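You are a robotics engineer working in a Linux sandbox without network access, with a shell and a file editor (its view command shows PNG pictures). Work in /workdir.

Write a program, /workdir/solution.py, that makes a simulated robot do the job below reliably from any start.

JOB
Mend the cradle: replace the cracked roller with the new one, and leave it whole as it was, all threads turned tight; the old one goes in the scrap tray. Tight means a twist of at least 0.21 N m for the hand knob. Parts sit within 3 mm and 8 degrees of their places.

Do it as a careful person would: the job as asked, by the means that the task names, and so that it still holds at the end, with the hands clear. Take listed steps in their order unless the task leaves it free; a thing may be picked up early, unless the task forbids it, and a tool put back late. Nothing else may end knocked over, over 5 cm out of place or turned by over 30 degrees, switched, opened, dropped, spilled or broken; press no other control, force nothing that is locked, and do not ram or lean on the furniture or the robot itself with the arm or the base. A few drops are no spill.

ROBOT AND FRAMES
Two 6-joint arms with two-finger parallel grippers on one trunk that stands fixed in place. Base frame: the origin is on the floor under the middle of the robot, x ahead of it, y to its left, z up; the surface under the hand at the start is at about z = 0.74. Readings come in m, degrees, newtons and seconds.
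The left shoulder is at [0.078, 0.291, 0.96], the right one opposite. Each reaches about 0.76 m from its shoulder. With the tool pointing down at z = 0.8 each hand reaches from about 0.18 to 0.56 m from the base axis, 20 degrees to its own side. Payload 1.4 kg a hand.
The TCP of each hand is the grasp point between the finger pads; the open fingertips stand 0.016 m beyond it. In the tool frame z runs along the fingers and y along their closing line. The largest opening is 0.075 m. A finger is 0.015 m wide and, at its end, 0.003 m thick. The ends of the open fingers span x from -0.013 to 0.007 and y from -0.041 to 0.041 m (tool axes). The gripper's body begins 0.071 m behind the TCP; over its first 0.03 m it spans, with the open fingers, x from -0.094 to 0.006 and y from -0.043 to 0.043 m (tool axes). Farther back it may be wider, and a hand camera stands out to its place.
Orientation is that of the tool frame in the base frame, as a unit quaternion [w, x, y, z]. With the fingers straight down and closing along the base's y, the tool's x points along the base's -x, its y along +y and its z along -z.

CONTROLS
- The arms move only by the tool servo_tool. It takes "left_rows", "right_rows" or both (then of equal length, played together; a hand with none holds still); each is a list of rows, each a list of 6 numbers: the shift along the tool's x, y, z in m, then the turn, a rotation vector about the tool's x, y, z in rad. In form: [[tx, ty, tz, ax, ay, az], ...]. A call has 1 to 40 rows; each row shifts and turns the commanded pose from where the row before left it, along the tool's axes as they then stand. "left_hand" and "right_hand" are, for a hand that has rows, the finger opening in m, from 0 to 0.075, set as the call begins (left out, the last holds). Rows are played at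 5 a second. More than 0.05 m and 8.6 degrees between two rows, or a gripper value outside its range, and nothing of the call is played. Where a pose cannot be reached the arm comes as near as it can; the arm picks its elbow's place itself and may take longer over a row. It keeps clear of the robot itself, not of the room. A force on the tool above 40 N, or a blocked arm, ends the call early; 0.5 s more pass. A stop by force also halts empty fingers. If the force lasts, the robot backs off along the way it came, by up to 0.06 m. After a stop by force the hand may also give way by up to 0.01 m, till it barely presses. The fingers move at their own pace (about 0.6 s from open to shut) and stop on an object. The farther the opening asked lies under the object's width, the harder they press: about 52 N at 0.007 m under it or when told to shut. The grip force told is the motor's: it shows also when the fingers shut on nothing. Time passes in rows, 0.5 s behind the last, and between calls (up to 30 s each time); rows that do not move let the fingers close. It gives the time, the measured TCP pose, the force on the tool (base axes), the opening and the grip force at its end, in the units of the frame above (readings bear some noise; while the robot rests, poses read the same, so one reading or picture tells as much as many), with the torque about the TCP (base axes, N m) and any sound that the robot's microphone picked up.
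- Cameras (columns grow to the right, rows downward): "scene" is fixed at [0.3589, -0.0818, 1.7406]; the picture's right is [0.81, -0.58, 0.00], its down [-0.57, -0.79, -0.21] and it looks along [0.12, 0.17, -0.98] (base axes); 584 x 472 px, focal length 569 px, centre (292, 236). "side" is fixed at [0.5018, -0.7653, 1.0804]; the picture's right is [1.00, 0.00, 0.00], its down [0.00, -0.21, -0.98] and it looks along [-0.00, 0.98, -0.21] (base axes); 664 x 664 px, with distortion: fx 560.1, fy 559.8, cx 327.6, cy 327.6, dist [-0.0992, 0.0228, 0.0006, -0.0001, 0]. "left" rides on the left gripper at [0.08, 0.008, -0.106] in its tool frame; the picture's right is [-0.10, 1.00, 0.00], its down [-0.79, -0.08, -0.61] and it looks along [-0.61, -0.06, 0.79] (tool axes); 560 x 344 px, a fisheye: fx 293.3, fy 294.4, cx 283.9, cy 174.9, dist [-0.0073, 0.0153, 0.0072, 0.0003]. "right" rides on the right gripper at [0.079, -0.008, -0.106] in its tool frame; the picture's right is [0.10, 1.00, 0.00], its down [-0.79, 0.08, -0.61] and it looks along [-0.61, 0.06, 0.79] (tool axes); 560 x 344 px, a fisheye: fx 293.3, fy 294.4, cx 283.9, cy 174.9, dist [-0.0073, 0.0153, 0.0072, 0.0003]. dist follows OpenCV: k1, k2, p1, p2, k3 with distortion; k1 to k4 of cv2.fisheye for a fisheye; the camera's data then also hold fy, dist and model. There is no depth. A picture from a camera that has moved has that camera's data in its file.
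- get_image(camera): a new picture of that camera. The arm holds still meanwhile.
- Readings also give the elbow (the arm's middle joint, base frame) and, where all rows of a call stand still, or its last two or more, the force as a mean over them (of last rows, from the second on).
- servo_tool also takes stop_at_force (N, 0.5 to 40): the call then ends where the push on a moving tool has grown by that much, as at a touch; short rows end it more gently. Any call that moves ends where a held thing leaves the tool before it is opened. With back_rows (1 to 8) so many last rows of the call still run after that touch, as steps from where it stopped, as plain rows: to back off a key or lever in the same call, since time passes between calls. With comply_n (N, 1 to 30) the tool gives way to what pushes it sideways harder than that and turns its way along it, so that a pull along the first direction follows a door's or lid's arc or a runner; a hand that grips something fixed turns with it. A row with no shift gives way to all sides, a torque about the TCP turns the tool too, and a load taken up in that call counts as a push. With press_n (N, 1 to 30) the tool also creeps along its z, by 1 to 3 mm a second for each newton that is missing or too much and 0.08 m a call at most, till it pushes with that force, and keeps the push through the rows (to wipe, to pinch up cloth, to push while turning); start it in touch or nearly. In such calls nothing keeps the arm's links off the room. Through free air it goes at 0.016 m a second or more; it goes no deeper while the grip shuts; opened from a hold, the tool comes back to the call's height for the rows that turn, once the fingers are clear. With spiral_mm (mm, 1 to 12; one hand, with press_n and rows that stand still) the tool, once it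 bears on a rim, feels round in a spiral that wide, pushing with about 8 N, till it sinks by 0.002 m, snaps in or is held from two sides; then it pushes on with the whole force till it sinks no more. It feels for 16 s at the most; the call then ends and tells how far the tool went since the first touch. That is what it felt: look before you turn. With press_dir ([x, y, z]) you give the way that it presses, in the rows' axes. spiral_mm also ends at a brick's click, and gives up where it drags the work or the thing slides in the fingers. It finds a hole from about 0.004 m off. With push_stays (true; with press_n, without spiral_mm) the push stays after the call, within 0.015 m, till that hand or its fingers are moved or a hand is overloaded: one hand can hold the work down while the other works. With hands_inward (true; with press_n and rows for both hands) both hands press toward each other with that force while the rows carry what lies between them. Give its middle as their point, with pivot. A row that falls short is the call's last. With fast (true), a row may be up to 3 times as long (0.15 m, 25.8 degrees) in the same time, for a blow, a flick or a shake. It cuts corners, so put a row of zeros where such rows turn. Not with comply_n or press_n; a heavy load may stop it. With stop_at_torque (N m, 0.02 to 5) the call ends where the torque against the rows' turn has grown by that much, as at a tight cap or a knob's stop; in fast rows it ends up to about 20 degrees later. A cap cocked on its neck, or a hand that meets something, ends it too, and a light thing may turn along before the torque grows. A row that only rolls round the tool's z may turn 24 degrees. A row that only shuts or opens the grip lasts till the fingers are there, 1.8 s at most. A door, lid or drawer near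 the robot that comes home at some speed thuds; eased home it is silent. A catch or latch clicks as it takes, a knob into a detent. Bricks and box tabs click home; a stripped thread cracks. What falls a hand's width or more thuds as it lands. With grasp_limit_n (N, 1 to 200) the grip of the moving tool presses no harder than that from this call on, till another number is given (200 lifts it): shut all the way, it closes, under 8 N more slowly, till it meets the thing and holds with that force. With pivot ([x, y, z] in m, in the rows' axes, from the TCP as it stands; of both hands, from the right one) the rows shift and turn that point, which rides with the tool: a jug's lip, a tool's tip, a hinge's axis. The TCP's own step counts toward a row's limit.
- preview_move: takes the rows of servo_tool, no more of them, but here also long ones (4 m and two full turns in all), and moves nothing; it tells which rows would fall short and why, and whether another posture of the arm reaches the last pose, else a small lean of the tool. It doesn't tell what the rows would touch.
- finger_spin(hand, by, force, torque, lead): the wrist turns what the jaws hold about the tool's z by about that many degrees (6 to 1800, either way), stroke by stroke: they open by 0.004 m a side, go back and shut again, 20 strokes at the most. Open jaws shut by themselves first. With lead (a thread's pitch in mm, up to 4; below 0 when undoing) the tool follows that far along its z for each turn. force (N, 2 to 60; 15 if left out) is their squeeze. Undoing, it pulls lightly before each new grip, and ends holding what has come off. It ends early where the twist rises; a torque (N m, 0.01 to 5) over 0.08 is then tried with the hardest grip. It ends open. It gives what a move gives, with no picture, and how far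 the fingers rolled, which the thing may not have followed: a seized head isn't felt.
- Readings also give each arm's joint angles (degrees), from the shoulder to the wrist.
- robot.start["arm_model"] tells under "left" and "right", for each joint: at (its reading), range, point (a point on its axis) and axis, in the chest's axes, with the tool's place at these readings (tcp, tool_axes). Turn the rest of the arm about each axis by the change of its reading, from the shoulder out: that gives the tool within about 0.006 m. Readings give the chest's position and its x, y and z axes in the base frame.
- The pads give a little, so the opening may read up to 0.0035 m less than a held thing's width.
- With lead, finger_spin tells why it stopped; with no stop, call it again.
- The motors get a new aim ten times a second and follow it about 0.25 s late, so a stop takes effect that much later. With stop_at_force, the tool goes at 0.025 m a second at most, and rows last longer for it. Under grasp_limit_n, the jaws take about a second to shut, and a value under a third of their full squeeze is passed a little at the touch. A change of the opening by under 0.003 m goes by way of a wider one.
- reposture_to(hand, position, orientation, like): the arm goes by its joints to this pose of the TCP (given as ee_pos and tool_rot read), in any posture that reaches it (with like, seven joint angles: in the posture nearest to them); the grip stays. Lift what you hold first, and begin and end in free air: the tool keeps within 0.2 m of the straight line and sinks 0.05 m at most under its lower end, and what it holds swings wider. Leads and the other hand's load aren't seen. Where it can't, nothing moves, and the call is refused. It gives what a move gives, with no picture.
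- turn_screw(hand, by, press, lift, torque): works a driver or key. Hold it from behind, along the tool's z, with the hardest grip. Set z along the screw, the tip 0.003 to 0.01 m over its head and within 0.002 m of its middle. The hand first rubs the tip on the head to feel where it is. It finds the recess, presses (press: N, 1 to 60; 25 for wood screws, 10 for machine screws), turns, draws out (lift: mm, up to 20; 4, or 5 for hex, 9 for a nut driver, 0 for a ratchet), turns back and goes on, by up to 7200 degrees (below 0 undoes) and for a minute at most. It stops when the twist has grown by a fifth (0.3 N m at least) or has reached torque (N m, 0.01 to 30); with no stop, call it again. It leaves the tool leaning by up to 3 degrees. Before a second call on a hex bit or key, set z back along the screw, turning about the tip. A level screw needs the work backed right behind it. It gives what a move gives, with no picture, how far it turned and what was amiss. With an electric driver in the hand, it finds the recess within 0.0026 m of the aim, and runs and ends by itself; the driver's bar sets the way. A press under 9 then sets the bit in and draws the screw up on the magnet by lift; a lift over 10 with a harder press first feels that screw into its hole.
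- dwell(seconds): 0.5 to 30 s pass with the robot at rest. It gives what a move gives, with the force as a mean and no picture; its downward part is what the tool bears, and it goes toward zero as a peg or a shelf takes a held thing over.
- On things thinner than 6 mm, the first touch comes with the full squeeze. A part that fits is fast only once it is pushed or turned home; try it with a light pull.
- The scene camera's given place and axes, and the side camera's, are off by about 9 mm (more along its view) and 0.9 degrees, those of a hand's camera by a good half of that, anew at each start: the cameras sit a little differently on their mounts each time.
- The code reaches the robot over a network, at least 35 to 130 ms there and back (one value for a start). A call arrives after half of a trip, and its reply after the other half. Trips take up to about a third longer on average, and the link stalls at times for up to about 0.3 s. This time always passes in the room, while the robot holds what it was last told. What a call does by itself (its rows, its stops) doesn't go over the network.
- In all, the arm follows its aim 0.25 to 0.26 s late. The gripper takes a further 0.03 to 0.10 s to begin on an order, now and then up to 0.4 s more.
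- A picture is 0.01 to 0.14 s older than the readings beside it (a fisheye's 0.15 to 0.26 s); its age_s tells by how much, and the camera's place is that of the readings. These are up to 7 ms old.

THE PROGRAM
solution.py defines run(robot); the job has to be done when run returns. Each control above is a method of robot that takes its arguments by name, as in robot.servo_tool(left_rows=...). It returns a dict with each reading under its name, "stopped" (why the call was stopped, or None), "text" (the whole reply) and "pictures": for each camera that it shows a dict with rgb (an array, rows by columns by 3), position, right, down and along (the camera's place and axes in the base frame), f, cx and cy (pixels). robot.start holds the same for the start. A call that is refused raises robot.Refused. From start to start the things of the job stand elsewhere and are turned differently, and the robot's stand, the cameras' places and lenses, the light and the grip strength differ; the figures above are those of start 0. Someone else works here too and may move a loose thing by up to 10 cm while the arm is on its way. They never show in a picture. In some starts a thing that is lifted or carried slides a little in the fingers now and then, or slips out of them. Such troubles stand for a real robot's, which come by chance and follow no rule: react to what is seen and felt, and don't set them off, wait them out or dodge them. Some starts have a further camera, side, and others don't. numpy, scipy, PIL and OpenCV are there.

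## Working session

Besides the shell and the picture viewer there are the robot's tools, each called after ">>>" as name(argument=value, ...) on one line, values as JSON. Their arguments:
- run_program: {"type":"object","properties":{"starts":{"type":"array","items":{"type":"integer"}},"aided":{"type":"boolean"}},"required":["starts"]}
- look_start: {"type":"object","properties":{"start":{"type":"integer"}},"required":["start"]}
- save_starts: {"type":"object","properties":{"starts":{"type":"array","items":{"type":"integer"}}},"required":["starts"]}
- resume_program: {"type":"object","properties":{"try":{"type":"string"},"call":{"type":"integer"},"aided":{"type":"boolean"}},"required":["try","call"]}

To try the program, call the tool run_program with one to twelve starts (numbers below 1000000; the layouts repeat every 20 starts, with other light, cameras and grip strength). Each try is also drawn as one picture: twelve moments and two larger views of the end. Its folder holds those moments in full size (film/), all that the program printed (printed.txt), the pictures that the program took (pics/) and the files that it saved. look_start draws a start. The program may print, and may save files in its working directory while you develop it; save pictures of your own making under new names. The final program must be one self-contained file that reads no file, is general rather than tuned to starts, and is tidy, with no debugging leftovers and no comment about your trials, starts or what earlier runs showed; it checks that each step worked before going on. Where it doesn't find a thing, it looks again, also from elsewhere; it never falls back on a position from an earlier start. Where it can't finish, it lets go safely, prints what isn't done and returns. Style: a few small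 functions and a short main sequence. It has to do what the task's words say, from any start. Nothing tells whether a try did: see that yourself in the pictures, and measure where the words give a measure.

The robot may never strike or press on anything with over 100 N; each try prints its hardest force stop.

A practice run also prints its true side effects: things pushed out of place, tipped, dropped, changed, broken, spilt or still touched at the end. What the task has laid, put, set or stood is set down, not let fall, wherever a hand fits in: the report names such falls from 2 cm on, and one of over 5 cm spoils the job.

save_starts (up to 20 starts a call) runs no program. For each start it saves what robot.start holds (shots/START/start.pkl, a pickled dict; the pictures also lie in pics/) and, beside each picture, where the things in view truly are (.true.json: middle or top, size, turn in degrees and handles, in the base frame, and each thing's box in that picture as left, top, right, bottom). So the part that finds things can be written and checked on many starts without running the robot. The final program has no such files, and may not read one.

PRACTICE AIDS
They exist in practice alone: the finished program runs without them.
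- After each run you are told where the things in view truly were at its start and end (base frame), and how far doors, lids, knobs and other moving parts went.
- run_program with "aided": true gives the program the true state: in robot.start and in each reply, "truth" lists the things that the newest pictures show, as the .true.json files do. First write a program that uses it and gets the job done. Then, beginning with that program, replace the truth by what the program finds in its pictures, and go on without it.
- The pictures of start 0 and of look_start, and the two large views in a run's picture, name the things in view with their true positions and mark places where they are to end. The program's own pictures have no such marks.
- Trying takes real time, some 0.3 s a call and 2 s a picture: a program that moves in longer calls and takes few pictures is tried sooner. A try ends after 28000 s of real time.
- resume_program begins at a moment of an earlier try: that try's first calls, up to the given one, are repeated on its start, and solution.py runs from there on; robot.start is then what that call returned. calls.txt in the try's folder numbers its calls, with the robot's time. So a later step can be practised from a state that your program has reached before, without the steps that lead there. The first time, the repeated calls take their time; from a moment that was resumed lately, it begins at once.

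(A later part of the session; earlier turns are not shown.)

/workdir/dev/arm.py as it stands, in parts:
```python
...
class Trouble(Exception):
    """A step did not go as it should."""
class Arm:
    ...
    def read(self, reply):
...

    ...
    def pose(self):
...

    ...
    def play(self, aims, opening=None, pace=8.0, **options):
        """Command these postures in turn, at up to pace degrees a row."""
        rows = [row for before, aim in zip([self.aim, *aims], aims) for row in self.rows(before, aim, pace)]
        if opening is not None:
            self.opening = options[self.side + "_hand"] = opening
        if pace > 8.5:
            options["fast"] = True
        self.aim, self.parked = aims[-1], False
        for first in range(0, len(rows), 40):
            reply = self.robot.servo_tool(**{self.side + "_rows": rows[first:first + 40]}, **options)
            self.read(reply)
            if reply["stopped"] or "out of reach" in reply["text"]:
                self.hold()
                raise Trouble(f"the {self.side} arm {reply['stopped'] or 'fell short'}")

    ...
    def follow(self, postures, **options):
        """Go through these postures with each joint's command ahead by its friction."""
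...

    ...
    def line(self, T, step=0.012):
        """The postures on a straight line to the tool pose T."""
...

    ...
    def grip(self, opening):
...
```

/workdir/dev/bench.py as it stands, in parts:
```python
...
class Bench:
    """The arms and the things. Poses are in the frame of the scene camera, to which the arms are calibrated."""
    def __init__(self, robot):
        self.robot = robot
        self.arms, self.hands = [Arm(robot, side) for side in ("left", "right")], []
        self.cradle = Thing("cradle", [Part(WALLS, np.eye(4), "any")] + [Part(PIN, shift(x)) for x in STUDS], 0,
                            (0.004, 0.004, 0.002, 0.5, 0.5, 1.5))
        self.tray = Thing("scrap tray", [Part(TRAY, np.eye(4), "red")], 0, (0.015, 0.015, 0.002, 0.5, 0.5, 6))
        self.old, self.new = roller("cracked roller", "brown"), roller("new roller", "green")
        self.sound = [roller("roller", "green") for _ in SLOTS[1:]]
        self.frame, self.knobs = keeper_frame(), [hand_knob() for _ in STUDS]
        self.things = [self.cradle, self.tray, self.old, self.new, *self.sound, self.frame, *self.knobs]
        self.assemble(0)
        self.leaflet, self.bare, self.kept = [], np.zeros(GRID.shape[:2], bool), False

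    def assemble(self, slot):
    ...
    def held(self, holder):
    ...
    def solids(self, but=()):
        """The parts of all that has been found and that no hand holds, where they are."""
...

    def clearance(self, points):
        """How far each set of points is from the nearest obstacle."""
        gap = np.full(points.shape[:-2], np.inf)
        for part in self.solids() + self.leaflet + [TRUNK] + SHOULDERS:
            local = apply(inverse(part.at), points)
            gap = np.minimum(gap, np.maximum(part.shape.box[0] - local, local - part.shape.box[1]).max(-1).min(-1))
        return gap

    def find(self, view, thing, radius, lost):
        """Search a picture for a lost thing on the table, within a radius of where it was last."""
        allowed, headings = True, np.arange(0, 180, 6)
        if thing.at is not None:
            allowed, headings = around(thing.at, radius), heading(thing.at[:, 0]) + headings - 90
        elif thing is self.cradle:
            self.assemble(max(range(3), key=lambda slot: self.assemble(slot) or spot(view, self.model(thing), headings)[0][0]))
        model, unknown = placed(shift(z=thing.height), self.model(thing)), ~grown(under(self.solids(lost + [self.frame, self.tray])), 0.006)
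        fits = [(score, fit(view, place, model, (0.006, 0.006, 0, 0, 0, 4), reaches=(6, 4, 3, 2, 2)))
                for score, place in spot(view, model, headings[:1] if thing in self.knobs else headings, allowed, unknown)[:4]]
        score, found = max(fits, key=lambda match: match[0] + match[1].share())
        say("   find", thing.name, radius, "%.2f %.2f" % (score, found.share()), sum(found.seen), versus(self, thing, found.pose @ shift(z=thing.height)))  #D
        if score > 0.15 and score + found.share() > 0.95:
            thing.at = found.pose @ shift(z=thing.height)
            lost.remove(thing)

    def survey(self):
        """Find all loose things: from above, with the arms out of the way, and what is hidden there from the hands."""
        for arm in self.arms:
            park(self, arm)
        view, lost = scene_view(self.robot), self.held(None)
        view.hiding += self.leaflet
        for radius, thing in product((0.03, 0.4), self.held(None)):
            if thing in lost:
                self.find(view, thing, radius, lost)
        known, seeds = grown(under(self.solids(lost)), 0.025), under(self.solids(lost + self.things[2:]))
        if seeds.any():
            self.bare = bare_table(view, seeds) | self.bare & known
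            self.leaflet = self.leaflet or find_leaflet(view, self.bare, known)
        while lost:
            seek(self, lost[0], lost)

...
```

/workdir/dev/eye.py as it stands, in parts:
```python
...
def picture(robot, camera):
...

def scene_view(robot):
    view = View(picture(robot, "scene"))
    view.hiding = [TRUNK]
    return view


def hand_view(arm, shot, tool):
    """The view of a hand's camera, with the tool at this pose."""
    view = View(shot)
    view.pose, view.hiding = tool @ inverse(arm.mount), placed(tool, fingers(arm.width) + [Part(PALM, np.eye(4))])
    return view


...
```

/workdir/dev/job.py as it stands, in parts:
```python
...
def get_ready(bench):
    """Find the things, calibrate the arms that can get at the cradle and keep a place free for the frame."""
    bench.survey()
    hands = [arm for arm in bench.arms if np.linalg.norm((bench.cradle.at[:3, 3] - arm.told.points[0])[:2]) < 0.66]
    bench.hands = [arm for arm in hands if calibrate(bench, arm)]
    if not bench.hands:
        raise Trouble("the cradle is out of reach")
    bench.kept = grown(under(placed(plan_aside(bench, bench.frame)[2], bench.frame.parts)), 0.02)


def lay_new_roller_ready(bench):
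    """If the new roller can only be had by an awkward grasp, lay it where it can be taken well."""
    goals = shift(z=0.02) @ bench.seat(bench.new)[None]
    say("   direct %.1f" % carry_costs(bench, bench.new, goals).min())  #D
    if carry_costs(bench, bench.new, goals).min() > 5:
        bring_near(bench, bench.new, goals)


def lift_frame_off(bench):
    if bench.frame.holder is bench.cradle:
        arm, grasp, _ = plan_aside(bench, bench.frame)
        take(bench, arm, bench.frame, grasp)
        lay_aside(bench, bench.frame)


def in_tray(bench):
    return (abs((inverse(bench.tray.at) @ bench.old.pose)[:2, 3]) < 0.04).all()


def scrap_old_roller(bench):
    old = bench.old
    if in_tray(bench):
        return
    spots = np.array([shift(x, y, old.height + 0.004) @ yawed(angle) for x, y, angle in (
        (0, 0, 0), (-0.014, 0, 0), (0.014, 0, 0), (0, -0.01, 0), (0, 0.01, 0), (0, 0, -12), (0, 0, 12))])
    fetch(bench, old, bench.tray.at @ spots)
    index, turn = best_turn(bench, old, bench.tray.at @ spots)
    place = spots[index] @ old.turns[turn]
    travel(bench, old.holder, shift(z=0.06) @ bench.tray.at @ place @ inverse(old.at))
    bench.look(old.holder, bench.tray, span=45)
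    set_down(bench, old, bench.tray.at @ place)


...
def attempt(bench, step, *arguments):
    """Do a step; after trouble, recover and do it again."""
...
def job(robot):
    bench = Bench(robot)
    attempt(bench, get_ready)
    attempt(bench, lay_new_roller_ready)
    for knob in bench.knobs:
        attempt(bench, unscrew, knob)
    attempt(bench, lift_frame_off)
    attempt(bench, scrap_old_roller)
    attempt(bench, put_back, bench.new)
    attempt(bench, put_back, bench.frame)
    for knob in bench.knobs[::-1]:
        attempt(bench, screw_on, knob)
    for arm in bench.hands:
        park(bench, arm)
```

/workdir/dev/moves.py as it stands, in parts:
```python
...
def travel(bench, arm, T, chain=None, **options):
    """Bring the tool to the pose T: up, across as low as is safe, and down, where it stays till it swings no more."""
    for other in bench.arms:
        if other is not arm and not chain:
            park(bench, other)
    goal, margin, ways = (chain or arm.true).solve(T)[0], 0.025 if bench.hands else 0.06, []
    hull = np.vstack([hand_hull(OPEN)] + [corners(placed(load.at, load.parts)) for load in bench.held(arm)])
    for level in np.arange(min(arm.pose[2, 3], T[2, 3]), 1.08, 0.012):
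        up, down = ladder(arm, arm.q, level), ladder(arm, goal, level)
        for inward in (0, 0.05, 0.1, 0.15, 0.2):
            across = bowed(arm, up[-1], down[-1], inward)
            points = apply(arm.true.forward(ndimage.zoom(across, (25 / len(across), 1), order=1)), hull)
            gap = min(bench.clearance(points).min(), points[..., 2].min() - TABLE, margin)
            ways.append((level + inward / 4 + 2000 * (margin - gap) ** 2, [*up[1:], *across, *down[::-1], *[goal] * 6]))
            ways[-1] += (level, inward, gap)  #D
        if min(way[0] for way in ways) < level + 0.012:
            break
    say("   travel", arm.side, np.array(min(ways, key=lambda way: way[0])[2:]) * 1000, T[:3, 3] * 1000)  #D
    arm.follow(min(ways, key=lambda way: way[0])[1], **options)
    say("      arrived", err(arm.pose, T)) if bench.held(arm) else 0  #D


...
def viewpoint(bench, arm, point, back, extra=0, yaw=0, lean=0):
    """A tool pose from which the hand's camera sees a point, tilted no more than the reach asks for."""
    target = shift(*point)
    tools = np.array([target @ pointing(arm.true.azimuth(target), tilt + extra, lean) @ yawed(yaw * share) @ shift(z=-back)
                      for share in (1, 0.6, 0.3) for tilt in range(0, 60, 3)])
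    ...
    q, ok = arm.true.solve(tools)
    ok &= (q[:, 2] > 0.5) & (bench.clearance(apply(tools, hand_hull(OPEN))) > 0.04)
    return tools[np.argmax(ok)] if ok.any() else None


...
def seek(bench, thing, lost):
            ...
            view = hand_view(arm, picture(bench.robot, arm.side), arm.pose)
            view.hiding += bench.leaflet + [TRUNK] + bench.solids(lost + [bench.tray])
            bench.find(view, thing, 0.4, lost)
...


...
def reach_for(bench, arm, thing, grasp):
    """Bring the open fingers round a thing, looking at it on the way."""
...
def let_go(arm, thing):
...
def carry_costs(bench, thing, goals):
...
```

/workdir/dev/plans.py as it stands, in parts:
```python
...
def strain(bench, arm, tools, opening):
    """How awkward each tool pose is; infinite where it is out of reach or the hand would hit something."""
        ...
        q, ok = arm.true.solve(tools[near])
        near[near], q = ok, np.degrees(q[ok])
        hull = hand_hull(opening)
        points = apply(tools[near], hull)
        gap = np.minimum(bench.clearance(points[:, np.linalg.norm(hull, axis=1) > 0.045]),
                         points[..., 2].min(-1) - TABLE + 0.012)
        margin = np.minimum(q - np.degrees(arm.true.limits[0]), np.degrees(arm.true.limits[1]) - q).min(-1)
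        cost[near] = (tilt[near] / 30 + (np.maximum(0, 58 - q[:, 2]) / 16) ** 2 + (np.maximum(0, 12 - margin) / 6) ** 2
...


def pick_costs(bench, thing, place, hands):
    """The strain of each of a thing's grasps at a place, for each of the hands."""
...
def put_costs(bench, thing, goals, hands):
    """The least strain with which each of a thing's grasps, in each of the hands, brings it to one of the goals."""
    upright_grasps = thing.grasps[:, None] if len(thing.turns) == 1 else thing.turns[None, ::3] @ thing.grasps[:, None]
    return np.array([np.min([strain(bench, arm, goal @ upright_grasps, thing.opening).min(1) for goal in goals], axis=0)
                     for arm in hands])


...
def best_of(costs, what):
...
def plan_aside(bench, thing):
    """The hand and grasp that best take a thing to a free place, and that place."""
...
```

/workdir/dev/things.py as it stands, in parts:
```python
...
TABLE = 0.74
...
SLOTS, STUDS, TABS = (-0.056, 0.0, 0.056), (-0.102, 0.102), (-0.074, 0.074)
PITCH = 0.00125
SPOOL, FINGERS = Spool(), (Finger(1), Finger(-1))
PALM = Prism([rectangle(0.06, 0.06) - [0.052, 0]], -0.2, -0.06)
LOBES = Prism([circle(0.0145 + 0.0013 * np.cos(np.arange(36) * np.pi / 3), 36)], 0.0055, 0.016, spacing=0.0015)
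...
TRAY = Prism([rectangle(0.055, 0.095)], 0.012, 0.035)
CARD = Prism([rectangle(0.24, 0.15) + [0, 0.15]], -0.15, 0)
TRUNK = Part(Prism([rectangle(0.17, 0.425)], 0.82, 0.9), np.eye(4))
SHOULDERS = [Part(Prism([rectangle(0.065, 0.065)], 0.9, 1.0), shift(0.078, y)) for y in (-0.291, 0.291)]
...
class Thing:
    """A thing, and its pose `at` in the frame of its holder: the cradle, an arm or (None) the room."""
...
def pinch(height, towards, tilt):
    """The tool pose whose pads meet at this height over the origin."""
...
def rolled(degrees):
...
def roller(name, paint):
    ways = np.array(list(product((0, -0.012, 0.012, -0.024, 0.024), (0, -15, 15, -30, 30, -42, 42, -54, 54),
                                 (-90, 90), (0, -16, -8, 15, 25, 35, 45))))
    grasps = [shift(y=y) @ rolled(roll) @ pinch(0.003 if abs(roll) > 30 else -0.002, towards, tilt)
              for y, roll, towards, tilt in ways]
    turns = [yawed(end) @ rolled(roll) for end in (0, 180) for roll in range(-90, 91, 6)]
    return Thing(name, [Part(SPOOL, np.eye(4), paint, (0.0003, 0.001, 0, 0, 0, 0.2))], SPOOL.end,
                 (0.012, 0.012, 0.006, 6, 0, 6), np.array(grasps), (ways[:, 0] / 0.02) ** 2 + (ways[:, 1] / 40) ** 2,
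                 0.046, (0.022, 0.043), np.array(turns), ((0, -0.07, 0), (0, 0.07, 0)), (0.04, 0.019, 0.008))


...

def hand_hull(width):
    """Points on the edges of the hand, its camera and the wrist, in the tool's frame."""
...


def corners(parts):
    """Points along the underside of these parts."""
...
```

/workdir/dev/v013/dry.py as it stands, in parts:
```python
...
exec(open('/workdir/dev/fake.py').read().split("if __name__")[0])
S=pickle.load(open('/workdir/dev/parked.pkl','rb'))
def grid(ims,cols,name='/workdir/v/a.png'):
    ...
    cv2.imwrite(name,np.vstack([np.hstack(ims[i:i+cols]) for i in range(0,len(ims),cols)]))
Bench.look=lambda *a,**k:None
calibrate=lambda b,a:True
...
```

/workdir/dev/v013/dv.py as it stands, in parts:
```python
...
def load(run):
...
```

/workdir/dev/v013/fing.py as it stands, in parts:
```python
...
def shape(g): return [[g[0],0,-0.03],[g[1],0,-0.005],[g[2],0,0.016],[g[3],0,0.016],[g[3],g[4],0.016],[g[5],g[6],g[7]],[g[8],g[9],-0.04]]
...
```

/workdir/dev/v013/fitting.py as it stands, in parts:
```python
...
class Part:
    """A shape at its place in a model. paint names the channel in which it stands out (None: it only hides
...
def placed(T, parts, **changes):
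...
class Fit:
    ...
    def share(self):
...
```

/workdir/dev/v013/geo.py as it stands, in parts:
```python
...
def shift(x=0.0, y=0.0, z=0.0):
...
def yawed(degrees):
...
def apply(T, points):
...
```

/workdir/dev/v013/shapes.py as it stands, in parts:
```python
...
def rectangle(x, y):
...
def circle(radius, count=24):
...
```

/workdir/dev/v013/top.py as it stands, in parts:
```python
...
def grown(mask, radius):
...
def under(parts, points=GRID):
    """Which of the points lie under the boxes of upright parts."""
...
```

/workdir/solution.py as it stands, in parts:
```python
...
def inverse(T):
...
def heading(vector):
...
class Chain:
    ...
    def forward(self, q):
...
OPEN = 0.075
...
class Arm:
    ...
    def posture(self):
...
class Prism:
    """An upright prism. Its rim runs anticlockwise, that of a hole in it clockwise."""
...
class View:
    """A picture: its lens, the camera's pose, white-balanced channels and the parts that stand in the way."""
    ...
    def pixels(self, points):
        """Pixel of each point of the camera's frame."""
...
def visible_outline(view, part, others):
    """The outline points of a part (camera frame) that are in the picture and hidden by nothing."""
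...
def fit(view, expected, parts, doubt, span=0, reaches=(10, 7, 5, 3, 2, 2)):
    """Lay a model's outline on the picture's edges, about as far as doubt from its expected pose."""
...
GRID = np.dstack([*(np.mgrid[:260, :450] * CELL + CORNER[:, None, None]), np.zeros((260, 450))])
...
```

```bash
cd /workdir/dev; python - <<'E'
def sub(f,a,b,n=1):
    s=open(f).read(); assert s.count(a)==n,(f,a,s.count(a)); open(f,'w').write(s.replace(a,b))
sub('things.py','''    ways = np.array(list(product((0, -0.012, 0.012, -0.024, 0.024), (0, -15, 15, -30, 30, -42, 42, -54, 54),
                                 (-90, 90), (0, -16, -8, 15, 25, 35, 45))))
    grasps = [shift(y=y) @ rolled(roll) @ pinch(0.003 if abs(roll) > 30 else -0.002, towards, tilt)
              for y, roll, towards, tilt in ways]''','''    ways = np.array(list(product(ROLLS, (0, -0.012, 0.012, -0.025, 0.025), (-90, 90), (0, -18, -9, 15, 25, 35, 45))))
    grasps = [shift(y=y) @ rolled(roll) @ pinch(0.003 if abs(roll) > 30 else -0.002, towards, tilt)
              for roll, y, towards, tilt in ways]''')
sub('things.py','(ways[:, 0] / 0.02) ** 2 + (ways[:, 1] / 40) ** 2','(ways[:, 0] / 40) ** 2 + (ways[:, 1] / 0.02) ** 2')
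sub('things.py','PITCH = 0.00125\n','PITCH = 0.00125\nROLLS = (0, -15, 15, -30, 30, -42, 42, -54, 54)        # of the hand about a roller\'s axis\n')
sub('plans.py','''    upright_grasps = thing.grasps[:, None] if len(thing.turns) == 1 else thing.turns[None, ::3] @ thing.grasps[:, None]
    return np.array([np.min([strain(bench, arm, goal @ upright_grasps, thing.opening).min(1) for goal in goals], axis=0)
                     for arm in hands])''','''    alike = len(ROLLS) if thing.parts[0].shape is SPOOL else 1
    grasps = thing.turns[::2] @ thing.grasps[:len(thing.grasps) // alike, None]
    return np.tile([np.min([strain(bench, arm, goal @ grasps, thing.opening).min(1) for goal in goals], axis=0)
                    for arm in hands], alike)''')
sub('job.py','''    spots = np.array([shift(x, y, old.height + 0.004) @ yawed(angle) for x, y, angle in (
        (0, 0, 0), (-0.014, 0, 0), (0.014, 0, 0), (0, -0.01, 0), (0, 0.01, 0), (0, 0, -12), (0, 0, 12))])
''','''    for slopes in ([0], [0, -0.18, 0.18]):
        spots = np.array([shift(x, y, old.height + 0.004 + 0.055 * abs(slope)) @ pose(turn=(slope, 0, 0))
                          for (x, y), slope in product([(0, 0), *circle(0.012, 4)], slopes)])
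        if carry_costs(bench, old, bench.tray.at @ spots).min() < 5:
            break
''')
sub('arm.py','''        rows = [row for before, aim in zip''','''        aims = np.clip(aims, *(self.told.limits + [[-0.055], [0.055]]))
        rows = [row for before, aim in zip''')
E
./mk.sh; (python dry.py s 1 3 > /tmp/d1.txt &  python dry.py s 17 9 > /tmp/d2.txt; wait); cat /tmp/d1.txt /tmp/d2.txt | grep -o -E "^[0-9]+ [0-9]+s|carry cracked.*carry F"; python dry.py v 17 | grep -A8 "STEP scrap" | cut -c1-200
```

```text
1 16s
carry cracked R  2.4; put cracked R there 0.3; carry new R  2.5; put new R there 1.1; carry F
3 20s
carry cracked R  2.5; put cracked R there 0.4; carry new R  1.1; put new R there 0.6; carry F
17 28s
carry cracked R  7.6; put cracked R there 2.3; carry new R  2.2; put new R there 0.9; carry F
9 17s
carry cracked R  1.3; put cracked R there 0.2; carry new R  4.8; put new R there 0.9; carry F
[177 351s] STEP scrap_old_roller
[177 351s]    plan carry the cracked roller to its place 7.6
[177 351s] take cracked roller left [  1.53 -13.52   5.72] tool z [-0.   -0.4  -0.92] | truth-me [ 1. -1.] yaw -0 foot 0.758 tilt 0
[177 351s]    travel left [863.06 150.    25.  ] [497.83 -38.62 843.33]
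[181 362s]    width 0.0749 | truth-me [ 1. -1.] yaw -0 foot 0.758 tilt 0
[182 364s]    risen [ 1.12 -0.64  3.63 -0.27 -0.47  0.01]
[183 365s]    lifted | truth-me [-0. -1.] yaw -0 foot 0.758 tilt 0
[183 365s]    plan put the cracked roller there 2.3
[183 365s]    travel left [1039.28    0.     24.16] [213.82 202.92 840.79]
```

```bash
cd /workdir/dev; python - <<'E'
exec(open('/workdir/solution.py').read())
ims=[]
for i in (17,0):
    st=pickle.load(open(f'../shots/{i}/start.pkl','rb')); p=st['pictures']['side']; im=p['rgb'][...,::-1].copy()
    R=np.c_[p['right'],p['down'],p['along']]; K=np.array([[p['f'],0,p['cx']],[0,p.get('fy',p['f']),p['cy']],[0,0,1]])
    pr=lambda P: cv2.projectPoints((np.array(P,float)-p['position'])@R,np.zeros(3),np.zeros(3),K,np.array(p.get('dist',[0,0,0,0,0]),float))[0][:,0].astype(int)
    for z in (.82,.9):
        for u in pr([[.16,y,z] for y in np.arange(-.425,.43,.025)]): cv2.circle(im,tuple(map(int,u)),1,(0,255,255),-1)
    print(p['position'],p['along']); ims.append(cv2.resize(im,(664,664)))
cv2.imwrite('/workdir/v/a.png',np.hstack(ims))
E
```

```text
[0.14 0.79 1.16] [ 0.22 -0.92 -0.32]
[ 0.5  -0.77  1.08] [-0.    0.98 -0.21]
```

View /workdir/v/a.png

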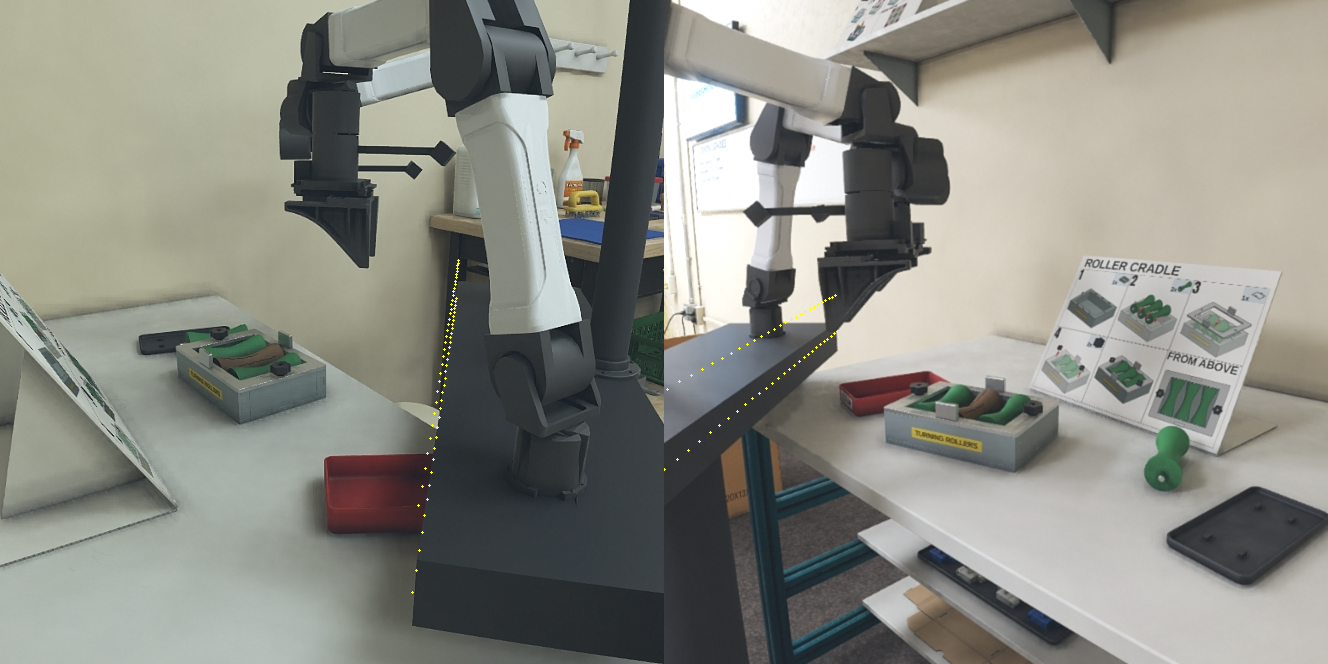

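```bash
cd /workdir/dev; python - <<'E'
exec(open('/workdir/solution.py').read())
ims=[]
for i in range(20):
    st=pickle.load(open(f'../shots/{i}/start.pkl','rb'))
    if 'side' in st['pictures']: print(i,np.array(st['pictures']['side']['position']),np.array(st['pictures']['side']['along']),st['chest position'],st['arm_model']['left']['point'][0])
def ray(p,uv):
    R=np.c_[p['right'],p['down'],p['along']]; K=np.array([[p['f'],0,p['cx']],[0,p.get('fy',p['f']),p['cy']],[0,0,1]])
    n=cv2.undistortPoints(np.array([[uv]],float),K,np.array(p.get('dist',[0,0,0,0,0]),float))[0,0]; return np.array(p['position']),R@np.r_[n,1]
def at(p,uv,k,v):
    o,d=ray(p,uv); return (o+d*(v-o[k])/d[k])*1000
p=pickle.load(open('../shots/17/start.pkl','rb'))['pictures']['side']; print(p['rgb'].shape); s=p['rgb'].shape[0]/664
for uv in ((418,562),(412,625)): print([at(p,np.array(uv)*s,1,y).round() for y in (.4,.425,.45,.5)])
p=pickle.load(open('../shots/0/start.pkl','rb'))['pictures']['side']
for uv in ((171,325),(171,352),(1,425),(1,480)): print([at(p,uv,0,x).round() for x in (.14,.16,.18)])
E
```

```text
0 [ 0.5  -0.77  1.08] [-0.    0.98 -0.21] [0.0001, -0.0001, 0.9598] [0.06, 0.3, -0.0409]
1 [-0.38  0.02  1.25] [ 0.93  0.01 -0.35] [-0.0002, 0.0002, 0.9599] [0.06, 0.3, -0.0409]
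2 [-0.3  -0.22  1.23] [ 0.91  0.15 -0.39] [-0.0, 0.0, 0.96] [0.06, 0.3, -0.0409]
3 [-0.44  0.15  1.09] [ 0.99  0.04 -0.17] [-0.0, 0.0001, 0.96] [0.06, 0.3, -0.0409]
4 [-0.41  0.22  1.14] [ 0.95 -0.19 -0.24] [-0.0, -0.0001, 0.96] [0.06, 0.3, -0.0409]
5 [-0.65  0.07  1.39] [ 0.92 -0.07 -0.39] [-0.0001, -0.0, 0.9602] [0.06, 0.3, -0.0409]
6 [0.11 0.62 1.06] [ 0.3  -0.92 -0.24] [-0.0002, 0.0001, 0.9599] [0.06, 0.3, -0.0409]
7 [-0.24  0.3   1.11] [ 0.8  -0.54 -0.28] [0.0001, 0.0001, 0.96] [0.06, 0.3, -0.0409]
8 [ 0.39 -0.76  1.09] [ 0.04  0.98 -0.22] [-0.0, 0.0001, 0.9599] [0.06, 0.3, -0.0409]
9 [-0.63  0.03  1.37] [ 0.93  0.01 -0.38] [0.0001, 0.0001, 0.96] [0.06, 0.3, -0.0409]
10 [0.38 0.65 1.12] [-0.08 -0.93 -0.37] [0.0, -0.0, 0.96] [0.06, 0.3, -0.0409]
11 [-0.19  0.96  1.1 ] [ 0.51 -0.84 -0.17] [-0.0, 0.0, 0.96] [0.06, 0.3, -0.0409]
12 [0.16 0.74 1.23] [ 0.34 -0.84 -0.42] [0.0001, -0.0001, 0.9601] [0.06, 0.3, -0.0409]
13 [ 0.5  -0.76  1.2 ] [-0.04  0.93 -0.37] [-0.0001, 0.0001, 0.9602] [0.06, 0.3, -0.0409]
14 [-0.14  0.41  1.09] [ 0.53 -0.83 -0.18] [-0.0, 0.0001, 0.96] [0.06, 0.3, -0.0409]
15 [0.17 0.68 1.24] [ 0.31 -0.83 -0.46] [0.0001, -0.0001, 0.96] [0.06, 0.3, -0.0409]
16 [-0.18  0.27  1.23] [ 0.65 -0.64 -0.4 ] [0.0, 0.0, 0.9599] [0.06, 0.3, -0.0409]
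17 [0.14 0.79 1.16] [ 0.22 -0.92 -0.32] [0.0, -0.0001, 0.9601] [0.06, 0.3, -0.0409]
18 [-0.03  0.65  1.17] [ 0.59 -0.73 -0.35] [0.0002, -0.0001, 0.9599] [0.06, 0.3, -0.0409]
19 [-0.14 -0.83  1.54] [ 0.57  0.44 -0.7 ] [0.0001, -0.0, 0.9601] [0.06, 0.3, -0.0409]
(664, 664, 3)
[array([159., 400., 829.]), array([158., 425., 850.]), array([156., 450., 871.]), array([154., 500., 913.])]
[array([160., 400., 761.]), array([159., 425., 787.]), array([157., 450., 812.]), array([155., 500., 863.])]
[array([140., 475., 824.]), array([160., 406., 838.]), array([180., 338., 852.])]
[array([140., 462., 764.]), array([160., 394., 781.]), array([180., 327., 799.])]
[array([ 140., -207.,  852.]), array([ 160., -238.,  865.]), array([ 180., -268.,  878.])]
[array([ 140., -221.,  794.]), array([ 160., -252.,  809.]), array([ 180., -282.,  825.])]
```

```bash
cd /workdir/dev; python - <<'E'
def sub(f,a,b,n=1):
    s=open(f).read(); assert s.count(a)==n,(f,a,s.count(a)); open(f,'w').write(s.replace(a,b))
sub('things.py','rectangle(0.17, 0.425)], 0.82, 0.9)','rectangle(0.17, 0.425)], 0.785, 0.9)')
sub('things.py','''def hand_hull(''','''def scrap_tray():
    grasps = [shift(y=y) @ pinch(0.027, towards, tilt) for y in (-0.091, 0.091) for towards in (0, 180) for tilt in (0, 15)]
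    return Thing("scrap tray", [Part(TRAY, np.eye(4), "red")], 0, (0.015, 0.015, 0.002, 0.5, 0.5, 6), np.array(grasps), 0, 0.035)


def hand_hull(''')
sub('bench.py','''        self.tray = Thing("scrap tray", [Part(TRAY, np.eye(4), "red")], 0, (0.015, 0.015, 0.002, 0.5, 0.5, 6))
        self.old, self.new = roller''','''        self.tray, self.old, self.new = scrap_tray(), roller''')
sub('job.py','''    for slopes in ([0], [0, -0.18, 0.18]):
        spots = np.array([shift(x, y, old.height + 0.004 + 0.055 * abs(slope)) @ pose(turn=(slope, 0, 0))
                          for (x, y), slope in product([(0, 0), *circle(0.012, 4)], slopes)])
        if carry_costs(bench, old, bench.tray.at @ spots).min() < 5:
            break
''','''    spots = np.array([shift(x, y, old.height + 0.004) for x, y in [(0, 0), *circle(0.012, 4)]])
    room = room_from_trunk(bench.tray.at @ spots)
    spots = spots[room >= min(0.025, room.max())]
''')
sub('job.py','''        raise Trouble("the cradle is out of reach")
    bench.kept = grown(under(placed(plan_aside(bench, bench.frame)[2], bench.frame.parts)), 0.02)
''','''        raise Trouble("the cradle is out of reach")


def room_from_trunk(places):
    """How far a roller that is lowered to these places stays from the trunk."""
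    return apply(places, [[0, -0.07, 0], [0, 0.07, 0]])[..., 0].min(-1) - TRUNK.shape.box[1, 0]


def draw_tray_out(bench, goal):
    """Draw the tray by its rim to a goal a little way off."""
    tray = bench.tray
    if 0.008 < np.linalg.norm(goal - tray.at[:3, 3]) < 0.045:
        hand, grasp = best_of(pick_costs(bench, tray, tray.at, bench.hands), "reach the scrap tray")
        arm = bench.hands[hand]
        reach_for(bench, arm, tray, tray.grasps[grasp])
        arm.grip(0.01)
        way = shift(*(goal - tray.at[:3, 3])[:2])
        arm.follow(arm.line(way @ arm.pose, 0.005))
        tray.at = way @ tray.at
        let_go(arm, tray)
        bench.survey()


def make_room(bench):
    """Get the tray out from under the trunk, if that is where it stands, and keep a place free for the frame."""
    tray = bench.tray.at
    if room_from_trunk(tray) < 0.01:
        attempt(bench, draw_tray_out, apply(tray, [0, 0.035 * np.sign(tray[0, 1]), 0]))
    bench.kept = grown(under(placed(plan_aside(bench, bench.frame)[2], bench.frame.parts)), 0.02)
''')
sub('job.py','''    """Find the things, calibrate the arms that can get at the cradle and keep a place free for the frame."""''','''    """Find the things and calibrate the arms that can get at the cradle."""''')
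sub('job.py','''    attempt(bench, get_ready)
''','''    attempt(bench, get_ready)
    make_room(bench)
''')
E
./mk.sh; sed -i 's/^Bench.look=/_sv=Bench.survey\nBench.survey=lambda b:_sv(b) if b.cradle.at is None else None\nBench.look=/' dry.py; (python dry.py s 1 3 4 > /tmp/d1.txt &  python dry.py s 17 12 > /tmp/d2.txt; wait); cat /tmp/d1.txt /tmp/d2.txt | grep -o -E "^[0-9]+ [0-9]+s|reach scrap tray [0-9.]+|carry cracked.*carry F"; tail -3 /tmp/notes.txt | cut -c1-200
```

```text
1 17s
reach scrap tray 0.0
carry cracked R  0.7; put cracked R there 0.0; carry new R  2.5; put new R there 1.1; carry F
3 21s
reach scrap tray 0.0
carry cracked R  1.9; put cracked R there 0.0; carry new R  1.1; put new R there 0.6; carry F
4 17s
carry cracked R  1.1; put cracked R there 0.4; carry new R  3.7; put new R there 1.1; carry F
17 17s
reach scrap tray 0.0
carry cracked R  5.0; put cracked R there 1.2; carry new R  2.2; put new R there 0.9; carry F
12 22s
carry cracked R  1.8; put cracked R there 0.1; carry new R  1.9; put new R there 1.0; carry F
[201 420s]    travel left [847.44   0.    24.65] [505.43  56.35 859.2 ]
[202 424s]       arrived [ 0.24 -1.06  0.77 -0.07 -0.23 -0.1 ]
[206 429s]    travel left [866.43 200.    25.  ] [  98.2   516.56 1020.  ]
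```

```bash
cd /workdir/dev; python - <<'E'
def sub(f,a,b,n=1):
    s=open(f).read(); assert s.count(a)==n,(f,a,s.count(a)); open(f,'w').write(s.replace(a,b))
sub('things.py','''TRUNK = Part(Prism([rectangle(0.17, 0.425)], 0.785, 0.9), np.eye(4))
SHOULDERS = [Part(Prism([rectangle(0.065, 0.065)], 0.9, 1.0), shift(0.078, y)) for y in (-0.291, 0.291)]
''','''SLAB = Prism([rectangle(0.16, 0.42)], 0.79, 0.85, spacing=0.01)
BODY = [Part(Prism([rectangle(0.165, 0.425)], 0.785, 0.9), np.eye(4))] + [     # what the robot keeps its hands out of
    Part(Prism([rectangle(0.065, 0.065)], 0.9, 1.0), shift(0.078, y)) for y in (-0.291, 0.291)]
''')
sub('things.py','''def corners(parts):''','''def distance(parts, points):
    """How far each set of points stays from the boxes of the parts."""
    gap = np.full(points.shape[:-2], np.inf)
    for part in parts:
        local = apply(inverse(part.at), points)
        gap = np.minimum(gap, np.maximum(part.shape.box[0] - local, local - part.shape.box[1]).max(-1).min(-1))
    return gap


def corners(parts):''')
s=open('bench.py').read(); a=s.index('    def clearance'); b=s.index('    def find(')
open('bench.py','w').write(s[:a]+'''    def clearance(self, arm, q, points):
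        """How far points that ride with the tool stay from obstacles, in each posture. The robot goes by its
        readings when it keeps clear of itself."""
        return np.minimum(distance(self.solids() + self.leaflet + [self.trunk], apply(arm.true.forward(q), points)),
                          distance(BODY, apply(arm.told.forward(q), points)))

'''+s[b:])
sub('bench.py','''        self.leaflet, self.bare, self.kept = [], np.zeros(GRID.shape[:2], bool), False
''','''        self.trunk, self.leaflet = Part(SLAB, np.eye(4), "dark"), []
        self.bare, self.kept = np.zeros(GRID.shape[:2], bool), False
''')
sub('bench.py','''        view, lost = scene_view(self.robot), self.held(None)
        view.hiding += self.leaflet
''','''        view, lost = View(picture(self.robot, "scene")), self.held(None)
        self.trunk.at = np.eye(4)
        self.trunk.at = fit(view, np.eye(4), [self.trunk], (0.02, 0, 0, 0, 0, 1), span=20).pose
        view.hiding = self.leaflet + placed(shift(x=0.008), [self.trunk])
''')
s=open('eye.py').read(); a=s.index('def scene_view'); b=s.index('def hand_view'); open('eye.py','w').write(s[:a]+s[b:])
sub('moves.py','bench.leaflet + [TRUNK] + bench','bench.leaflet + [bench.trunk] + bench')
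sub('moves.py','''            points = apply(arm.true.forward(ndimage.zoom(across, (25 / len(across), 1), order=1)), hull)
            gap = min(bench.clearance(points).min(), points[..., 2].min() - TABLE, margin)
''','''            q = ndimage.zoom(across, (25 / len(across), 1), order=1)
            gap = min(bench.clearance(arm, q, hull).min(), apply(arm.true.forward(q), hull)[..., 2].min() - TABLE, margin)
''')
sub('moves.py','bench.clearance(apply(tools, hand_hull(OPEN))) > 0.04','bench.clearance(arm, q, hand_hull(OPEN)) > 0.04')
sub('plans.py','''        near[near], q = ok, np.degrees(q[ok])
        hull = hand_hull(opening)
        points = apply(tools[near], hull)
        gap = np.minimum(bench.clearance(points[:, np.linalg.norm(hull, axis=1) > 0.045]),
                         points[..., 2].min(-1) - TABLE + 0.012)
''','''        near[near], hull = ok, hand_hull(opening)
        gap = np.minimum(bench.clearance(arm, q[ok], hull[np.linalg.norm(hull, axis=1) > 0.045]),
                         apply(tools[near], hull)[..., 2].min(-1) - TABLE + 0.012)
        q = np.degrees(q[ok])
''')
sub('job.py','room_from_trunk(bench.tray.at @ spots)','room_from_trunk(bench, bench.tray.at @ spots)')
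sub('job.py','room_from_trunk(tray) < 0.01','room_from_trunk(bench, tray) < 0.012')
sub('job.py','def room_from_trunk(places)','def room_from_trunk(bench, places)')
sub('job.py','return apply(places, [[0, -0.07, 0], [0, 0.07, 0]])[..., 0].min(-1) - TRUNK.shape.box[1, 0]','return apply(inverse(bench.trunk.at) @ places, bench.old.feet)[..., 0].min(-1) - SLAB.box[1, 0]')
E
./mk.sh; cat > w4.py <<'E'
exec(open('/workdir/solution.py').read())
S=pickle.load(open('parked.pkl','rb'))
class R0: n=0; truth=[]
REC=R0; say=lambda *a:None; park=lambda *a:None
for i in S:
    st=pickle.load(open(f'../shots/{i}/start.pkl','rb'))
    class Rb:
        start=st
        def get_image(s,camera): return {'pictures':{camera:S[i][0]}}
    b=Bench(Rb())
    try: b.survey()
    except Exception as e: print(i,'x',repr(e)[:80])
    import json; d=json.load(open(glob.glob(f'/workdir/shots/{i}/pics/*scene*.true.json')[0])); d=d['things'] if isinstance(d,dict) else d
    t=[t for t in d if t['name']=='scrap tray'][0]
    print(i,'slab',(b.trunk.at[0,3]*1000).round(),heading(b.trunk.at[:,0]).round(1),'tray rel slab - true',((inverse(b.trunk.at)@b.tray.at)[0,3]*1000-t['centre'][0]*1000).round(),'raw',(b.tray.at[0,3]*1000-t['centre'][0]*1000).round(),'room',(room_from_trunk(b,b.tray.at)*1000).round())
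E
python w4.py
```

```text
0 slab 9.0 0.3 tray rel slab - true -2.0 raw 6.0 room 100.0
1 slab -17.0 0.5 tray rel slab - true -1.0 raw -21.0 room 33.0
10 slab 13.0 0.1 tray rel slab - true -1.0 raw 12.0 room 128.0
12 slab 5.0 0.0 tray rel slab - true -3.0 raw 3.0 room 37.0
17 slab 54.0 -0.2 tray rel slab - true -33.0 raw 22.0 room -20.0
19 slab 39.0 0.1 tray rel slab - true -19.0 raw 20.0 room 103.0
2 slab -6.0 0.5 tray rel slab - true -1.0 raw -9.0 room 85.0
3 slab 1.0 -0.5 tray rel slab - true -0.0 raw 4.0 room 6.0
4 slab 61.0 -1.5 tray rel slab - true -75.0 raw -8.0 room -33.0
5 slab -9.0 0.7 tray rel slab - true -0.0 raw -13.0 room 103.0
7 slab 48.0 0.8 tray rel slab - true -65.0 raw -18.0 room 169.0
9 slab -5.0 -0.1 tray rel slab - true -1.0 raw -7.0 room 53.0
6 slab 17.0 0.2 tray rel slab - true -2.0 raw 14.0 room 80.0
16 slab 1.0 -0.5 tray rel slab - true -0.0 raw 0.0 room 204.0
11 slab -1.0 0.3 tray rel slab - true -3.0 raw -5.0 room 85.0
```

```bash
cd /workdir/dev; python - <<'E'
def sub(f,a,b,n=1):
    s=open(f).read(); assert s.count(a)==n,(f,a,s.count(a)); open(f,'w').write(s.replace(a,b))
sub('things.py','0.42)], 0.79, 0.85, spacing','0.42)], -0.06, 0, spacing')
sub('bench.py','''        self.trunk.at = np.eye(4)
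        self.trunk.at = fit(view, np.eye(4), [self.trunk], (0.02, 0, 0, 0, 0, 1), span=20).pose
''','''        self.trunk.at = fit(view, shift(z=0.85), [Part(SLAB, np.eye(4), "dark")], (0.02, 0, 0, 0, 0, 1), span=20).pose
''')
sub('bench.py','Part(SLAB, np.eye(4), "dark"), []','Part(SLAB, shift(z=0.85)), []')
E
./mk.sh; python w4.py
```

```text
0 slab 9.0 0.3 tray rel slab - true -2.0 raw 6.0 room 100.0
1 slab -17.0 0.5 tray rel slab - true -1.0 raw -21.0 room 33.0
10 slab 13.0 0.1 tray rel slab - true -1.0 raw 12.0 room 128.0
12 slab 5.0 0.0 tray rel slab - true -3.0 raw 3.0 room 37.0
17 slab 40.0 0.3 tray rel slab - true -17.0 raw 22.0 room -3.0
19 slab 39.0 0.1 tray rel slab - true -19.0 raw 20.0 room 103.0
2 slab -6.0 0.5 tray rel slab - true -1.0 raw -9.0 room 85.0
3 slab 1.0 -0.5 tray rel slab - true -0.0 raw 4.0 room 6.0
4 slab 37.0 -0.5 tray rel slab - true -47.0 raw -8.0 room -6.0
5 slab -9.0 0.7 tray rel slab - true -0.0 raw -13.0 room 103.0
7 slab 48.0 0.8 tray rel slab - true -65.0 raw -18.0 room 169.0
9 slab -5.0 -0.1 tray rel slab - true -1.0 raw -7.0 room 53.0
6 slab 17.0 0.2 tray rel slab - true -2.0 raw 14.0 room 80.0
16 slab 1.0 -0.5 tray rel slab - true -0.0 raw 0.0 room 204.0
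11 slab -1.0 0.3 tray rel slab - true -3.0 raw -5.0 room 85.0
```

```bash
cd /workdir/dev; cat > w5.py <<'E'
exec(open('/workdir/solution.py').read())
S=pickle.load(open('parked.pkl','rb')); ims=[]
for i in (17,19,4,7):
    v=View(S[i][0]); im=S[i][0]['rgb'][...,::-1].copy()
    for T,c in ((shift(z=.85),(0,255,255)),(fit(v, shift(z=0.85), [Part(SLAB, np.eye(4), "dark")], (0.02, 0, 0, 0, 0, 1), span=20).pose,(0,0,255))):
        p=Part(SLAB,inverse(v.pose)@T)
        for u in v.pixels(visible_outline(v,p,[p])[0]): cv2.circle(im,tuple(u.astype(int)),1,c,-1)
    ims.append(cv2.resize(im,(500,404))); print(S[i][0]['position'])
cv2.imwrite('/workdir/v/a.png',np.vstack([np.hstack(ims[:2]),np.hstack(ims[2:])]))
E
python w5.py
```

```text
[ 0.25 -0.13  1.76]
[0.45 0.07 2.12]
[ 0.21 -0.04  1.74]
[ 0.22 -0.45  1.8 ]
```

View /workdir/v/a.png

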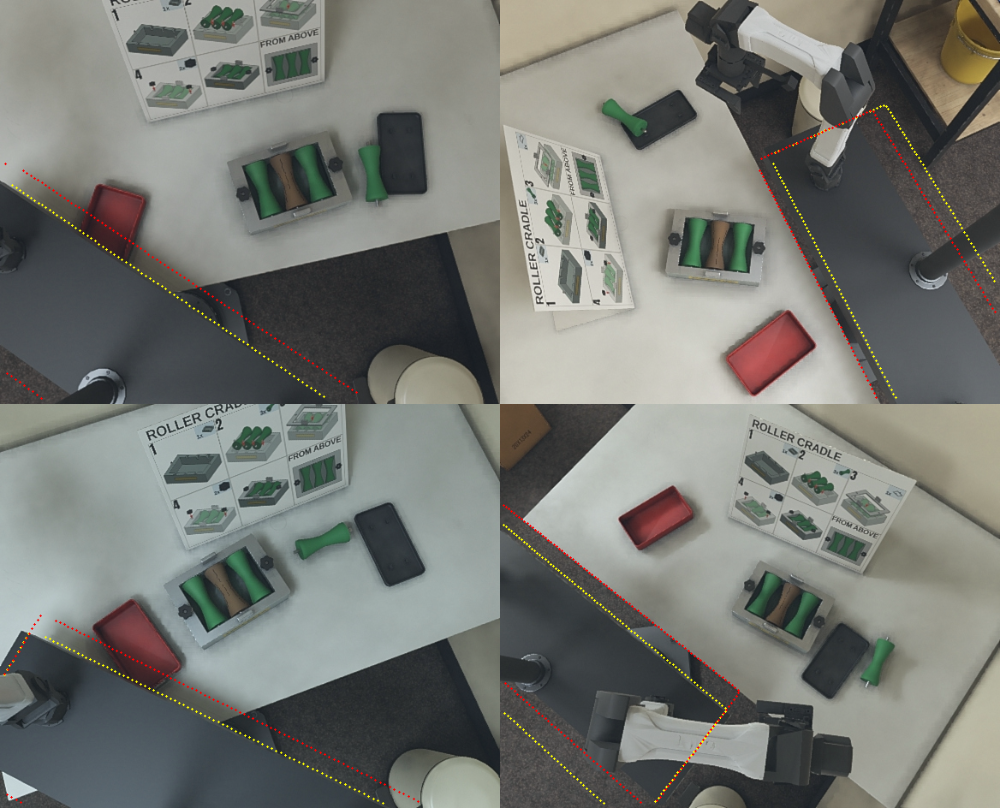

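```bash
cd /workdir/dev; python - <<'E'
def sub(f,a,b,n=1):
    s=open(f).read(); assert s.count(a)==n,(f,a,s.count(a)); open(f,'w').write(s.replace(a,b))
sub('bench.py','''        self.trunk.at = fit(view, shift(z=0.85), [Part(SLAB, np.eye(4), "dark")], (0.02, 0, 0, 0, 0, 1), span=20).pose
''','''        self.trunk.at = max((fit(view, shift(x, 0, 0.85), [Part(SLAB, np.eye(4), "dark")], (0.01, 0, 0, 0, 0, 1))
                             for x in (0, -0.015, 0.015)), key=lambda found: found.share() - 10 * abs(found.pose[0, 3])).pose
''')
E
./mk.sh; python w4.py | cut -d' ' -f1-3,9-14 | tr '\n' ';'; python dry.py s 17 | cut -c1-300
```

```text
0 slab 9.0 true -2.0 raw 6.0 room 100.0;1 slab -17.0 true -1.0 raw -21.0 room 33.0;10 slab 13.0 true -1.0 raw 12.0 room 128.0;12 slab 5.0 true -3.0 raw 3.0 room 37.0;17 slab -1.0 true -2.0 raw -4.0 room -36.0;19 slab 39.0 true -19.0 raw 20.0 room 103.0;2 slab -6.0 true -1.0 raw -9.0 room 85.0;3 slab 1.0 true -0.0 raw 4.0 room 5.0;4 slab -5.0 true -2.0 raw -7.0 room 39.0;5 slab -9.0 true -0.0 raw -13.0 room 103.0;7 slab -11.0 true -6.0 raw -18.0 room 227.0;9 slab -5.0 true -2.0 raw -7.0 room 53.0;6 slab 17.0 true -2.0 raw 14.0 room 80.0;16 slab 1.0 true -0.0 raw 0.0 room 204.0;11 slab -1.0 true -3.0 raw -5.0 room 85.0;17 16s reach scrap tray 0.0; put F aside 4.8; direct 1.9; turn K 2.1; S right 30 -40.0 80.0; put K aside 2.5; turn K 0.2; S right 5 -65.0 115.0; put K aside 0.9; put F aside 4.8; put F aside 3.8; carry cracked R  4.7; put cracked R there 0.8; carry new R  2.2; put new R there 0.9; carry F  2.1; put 
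```

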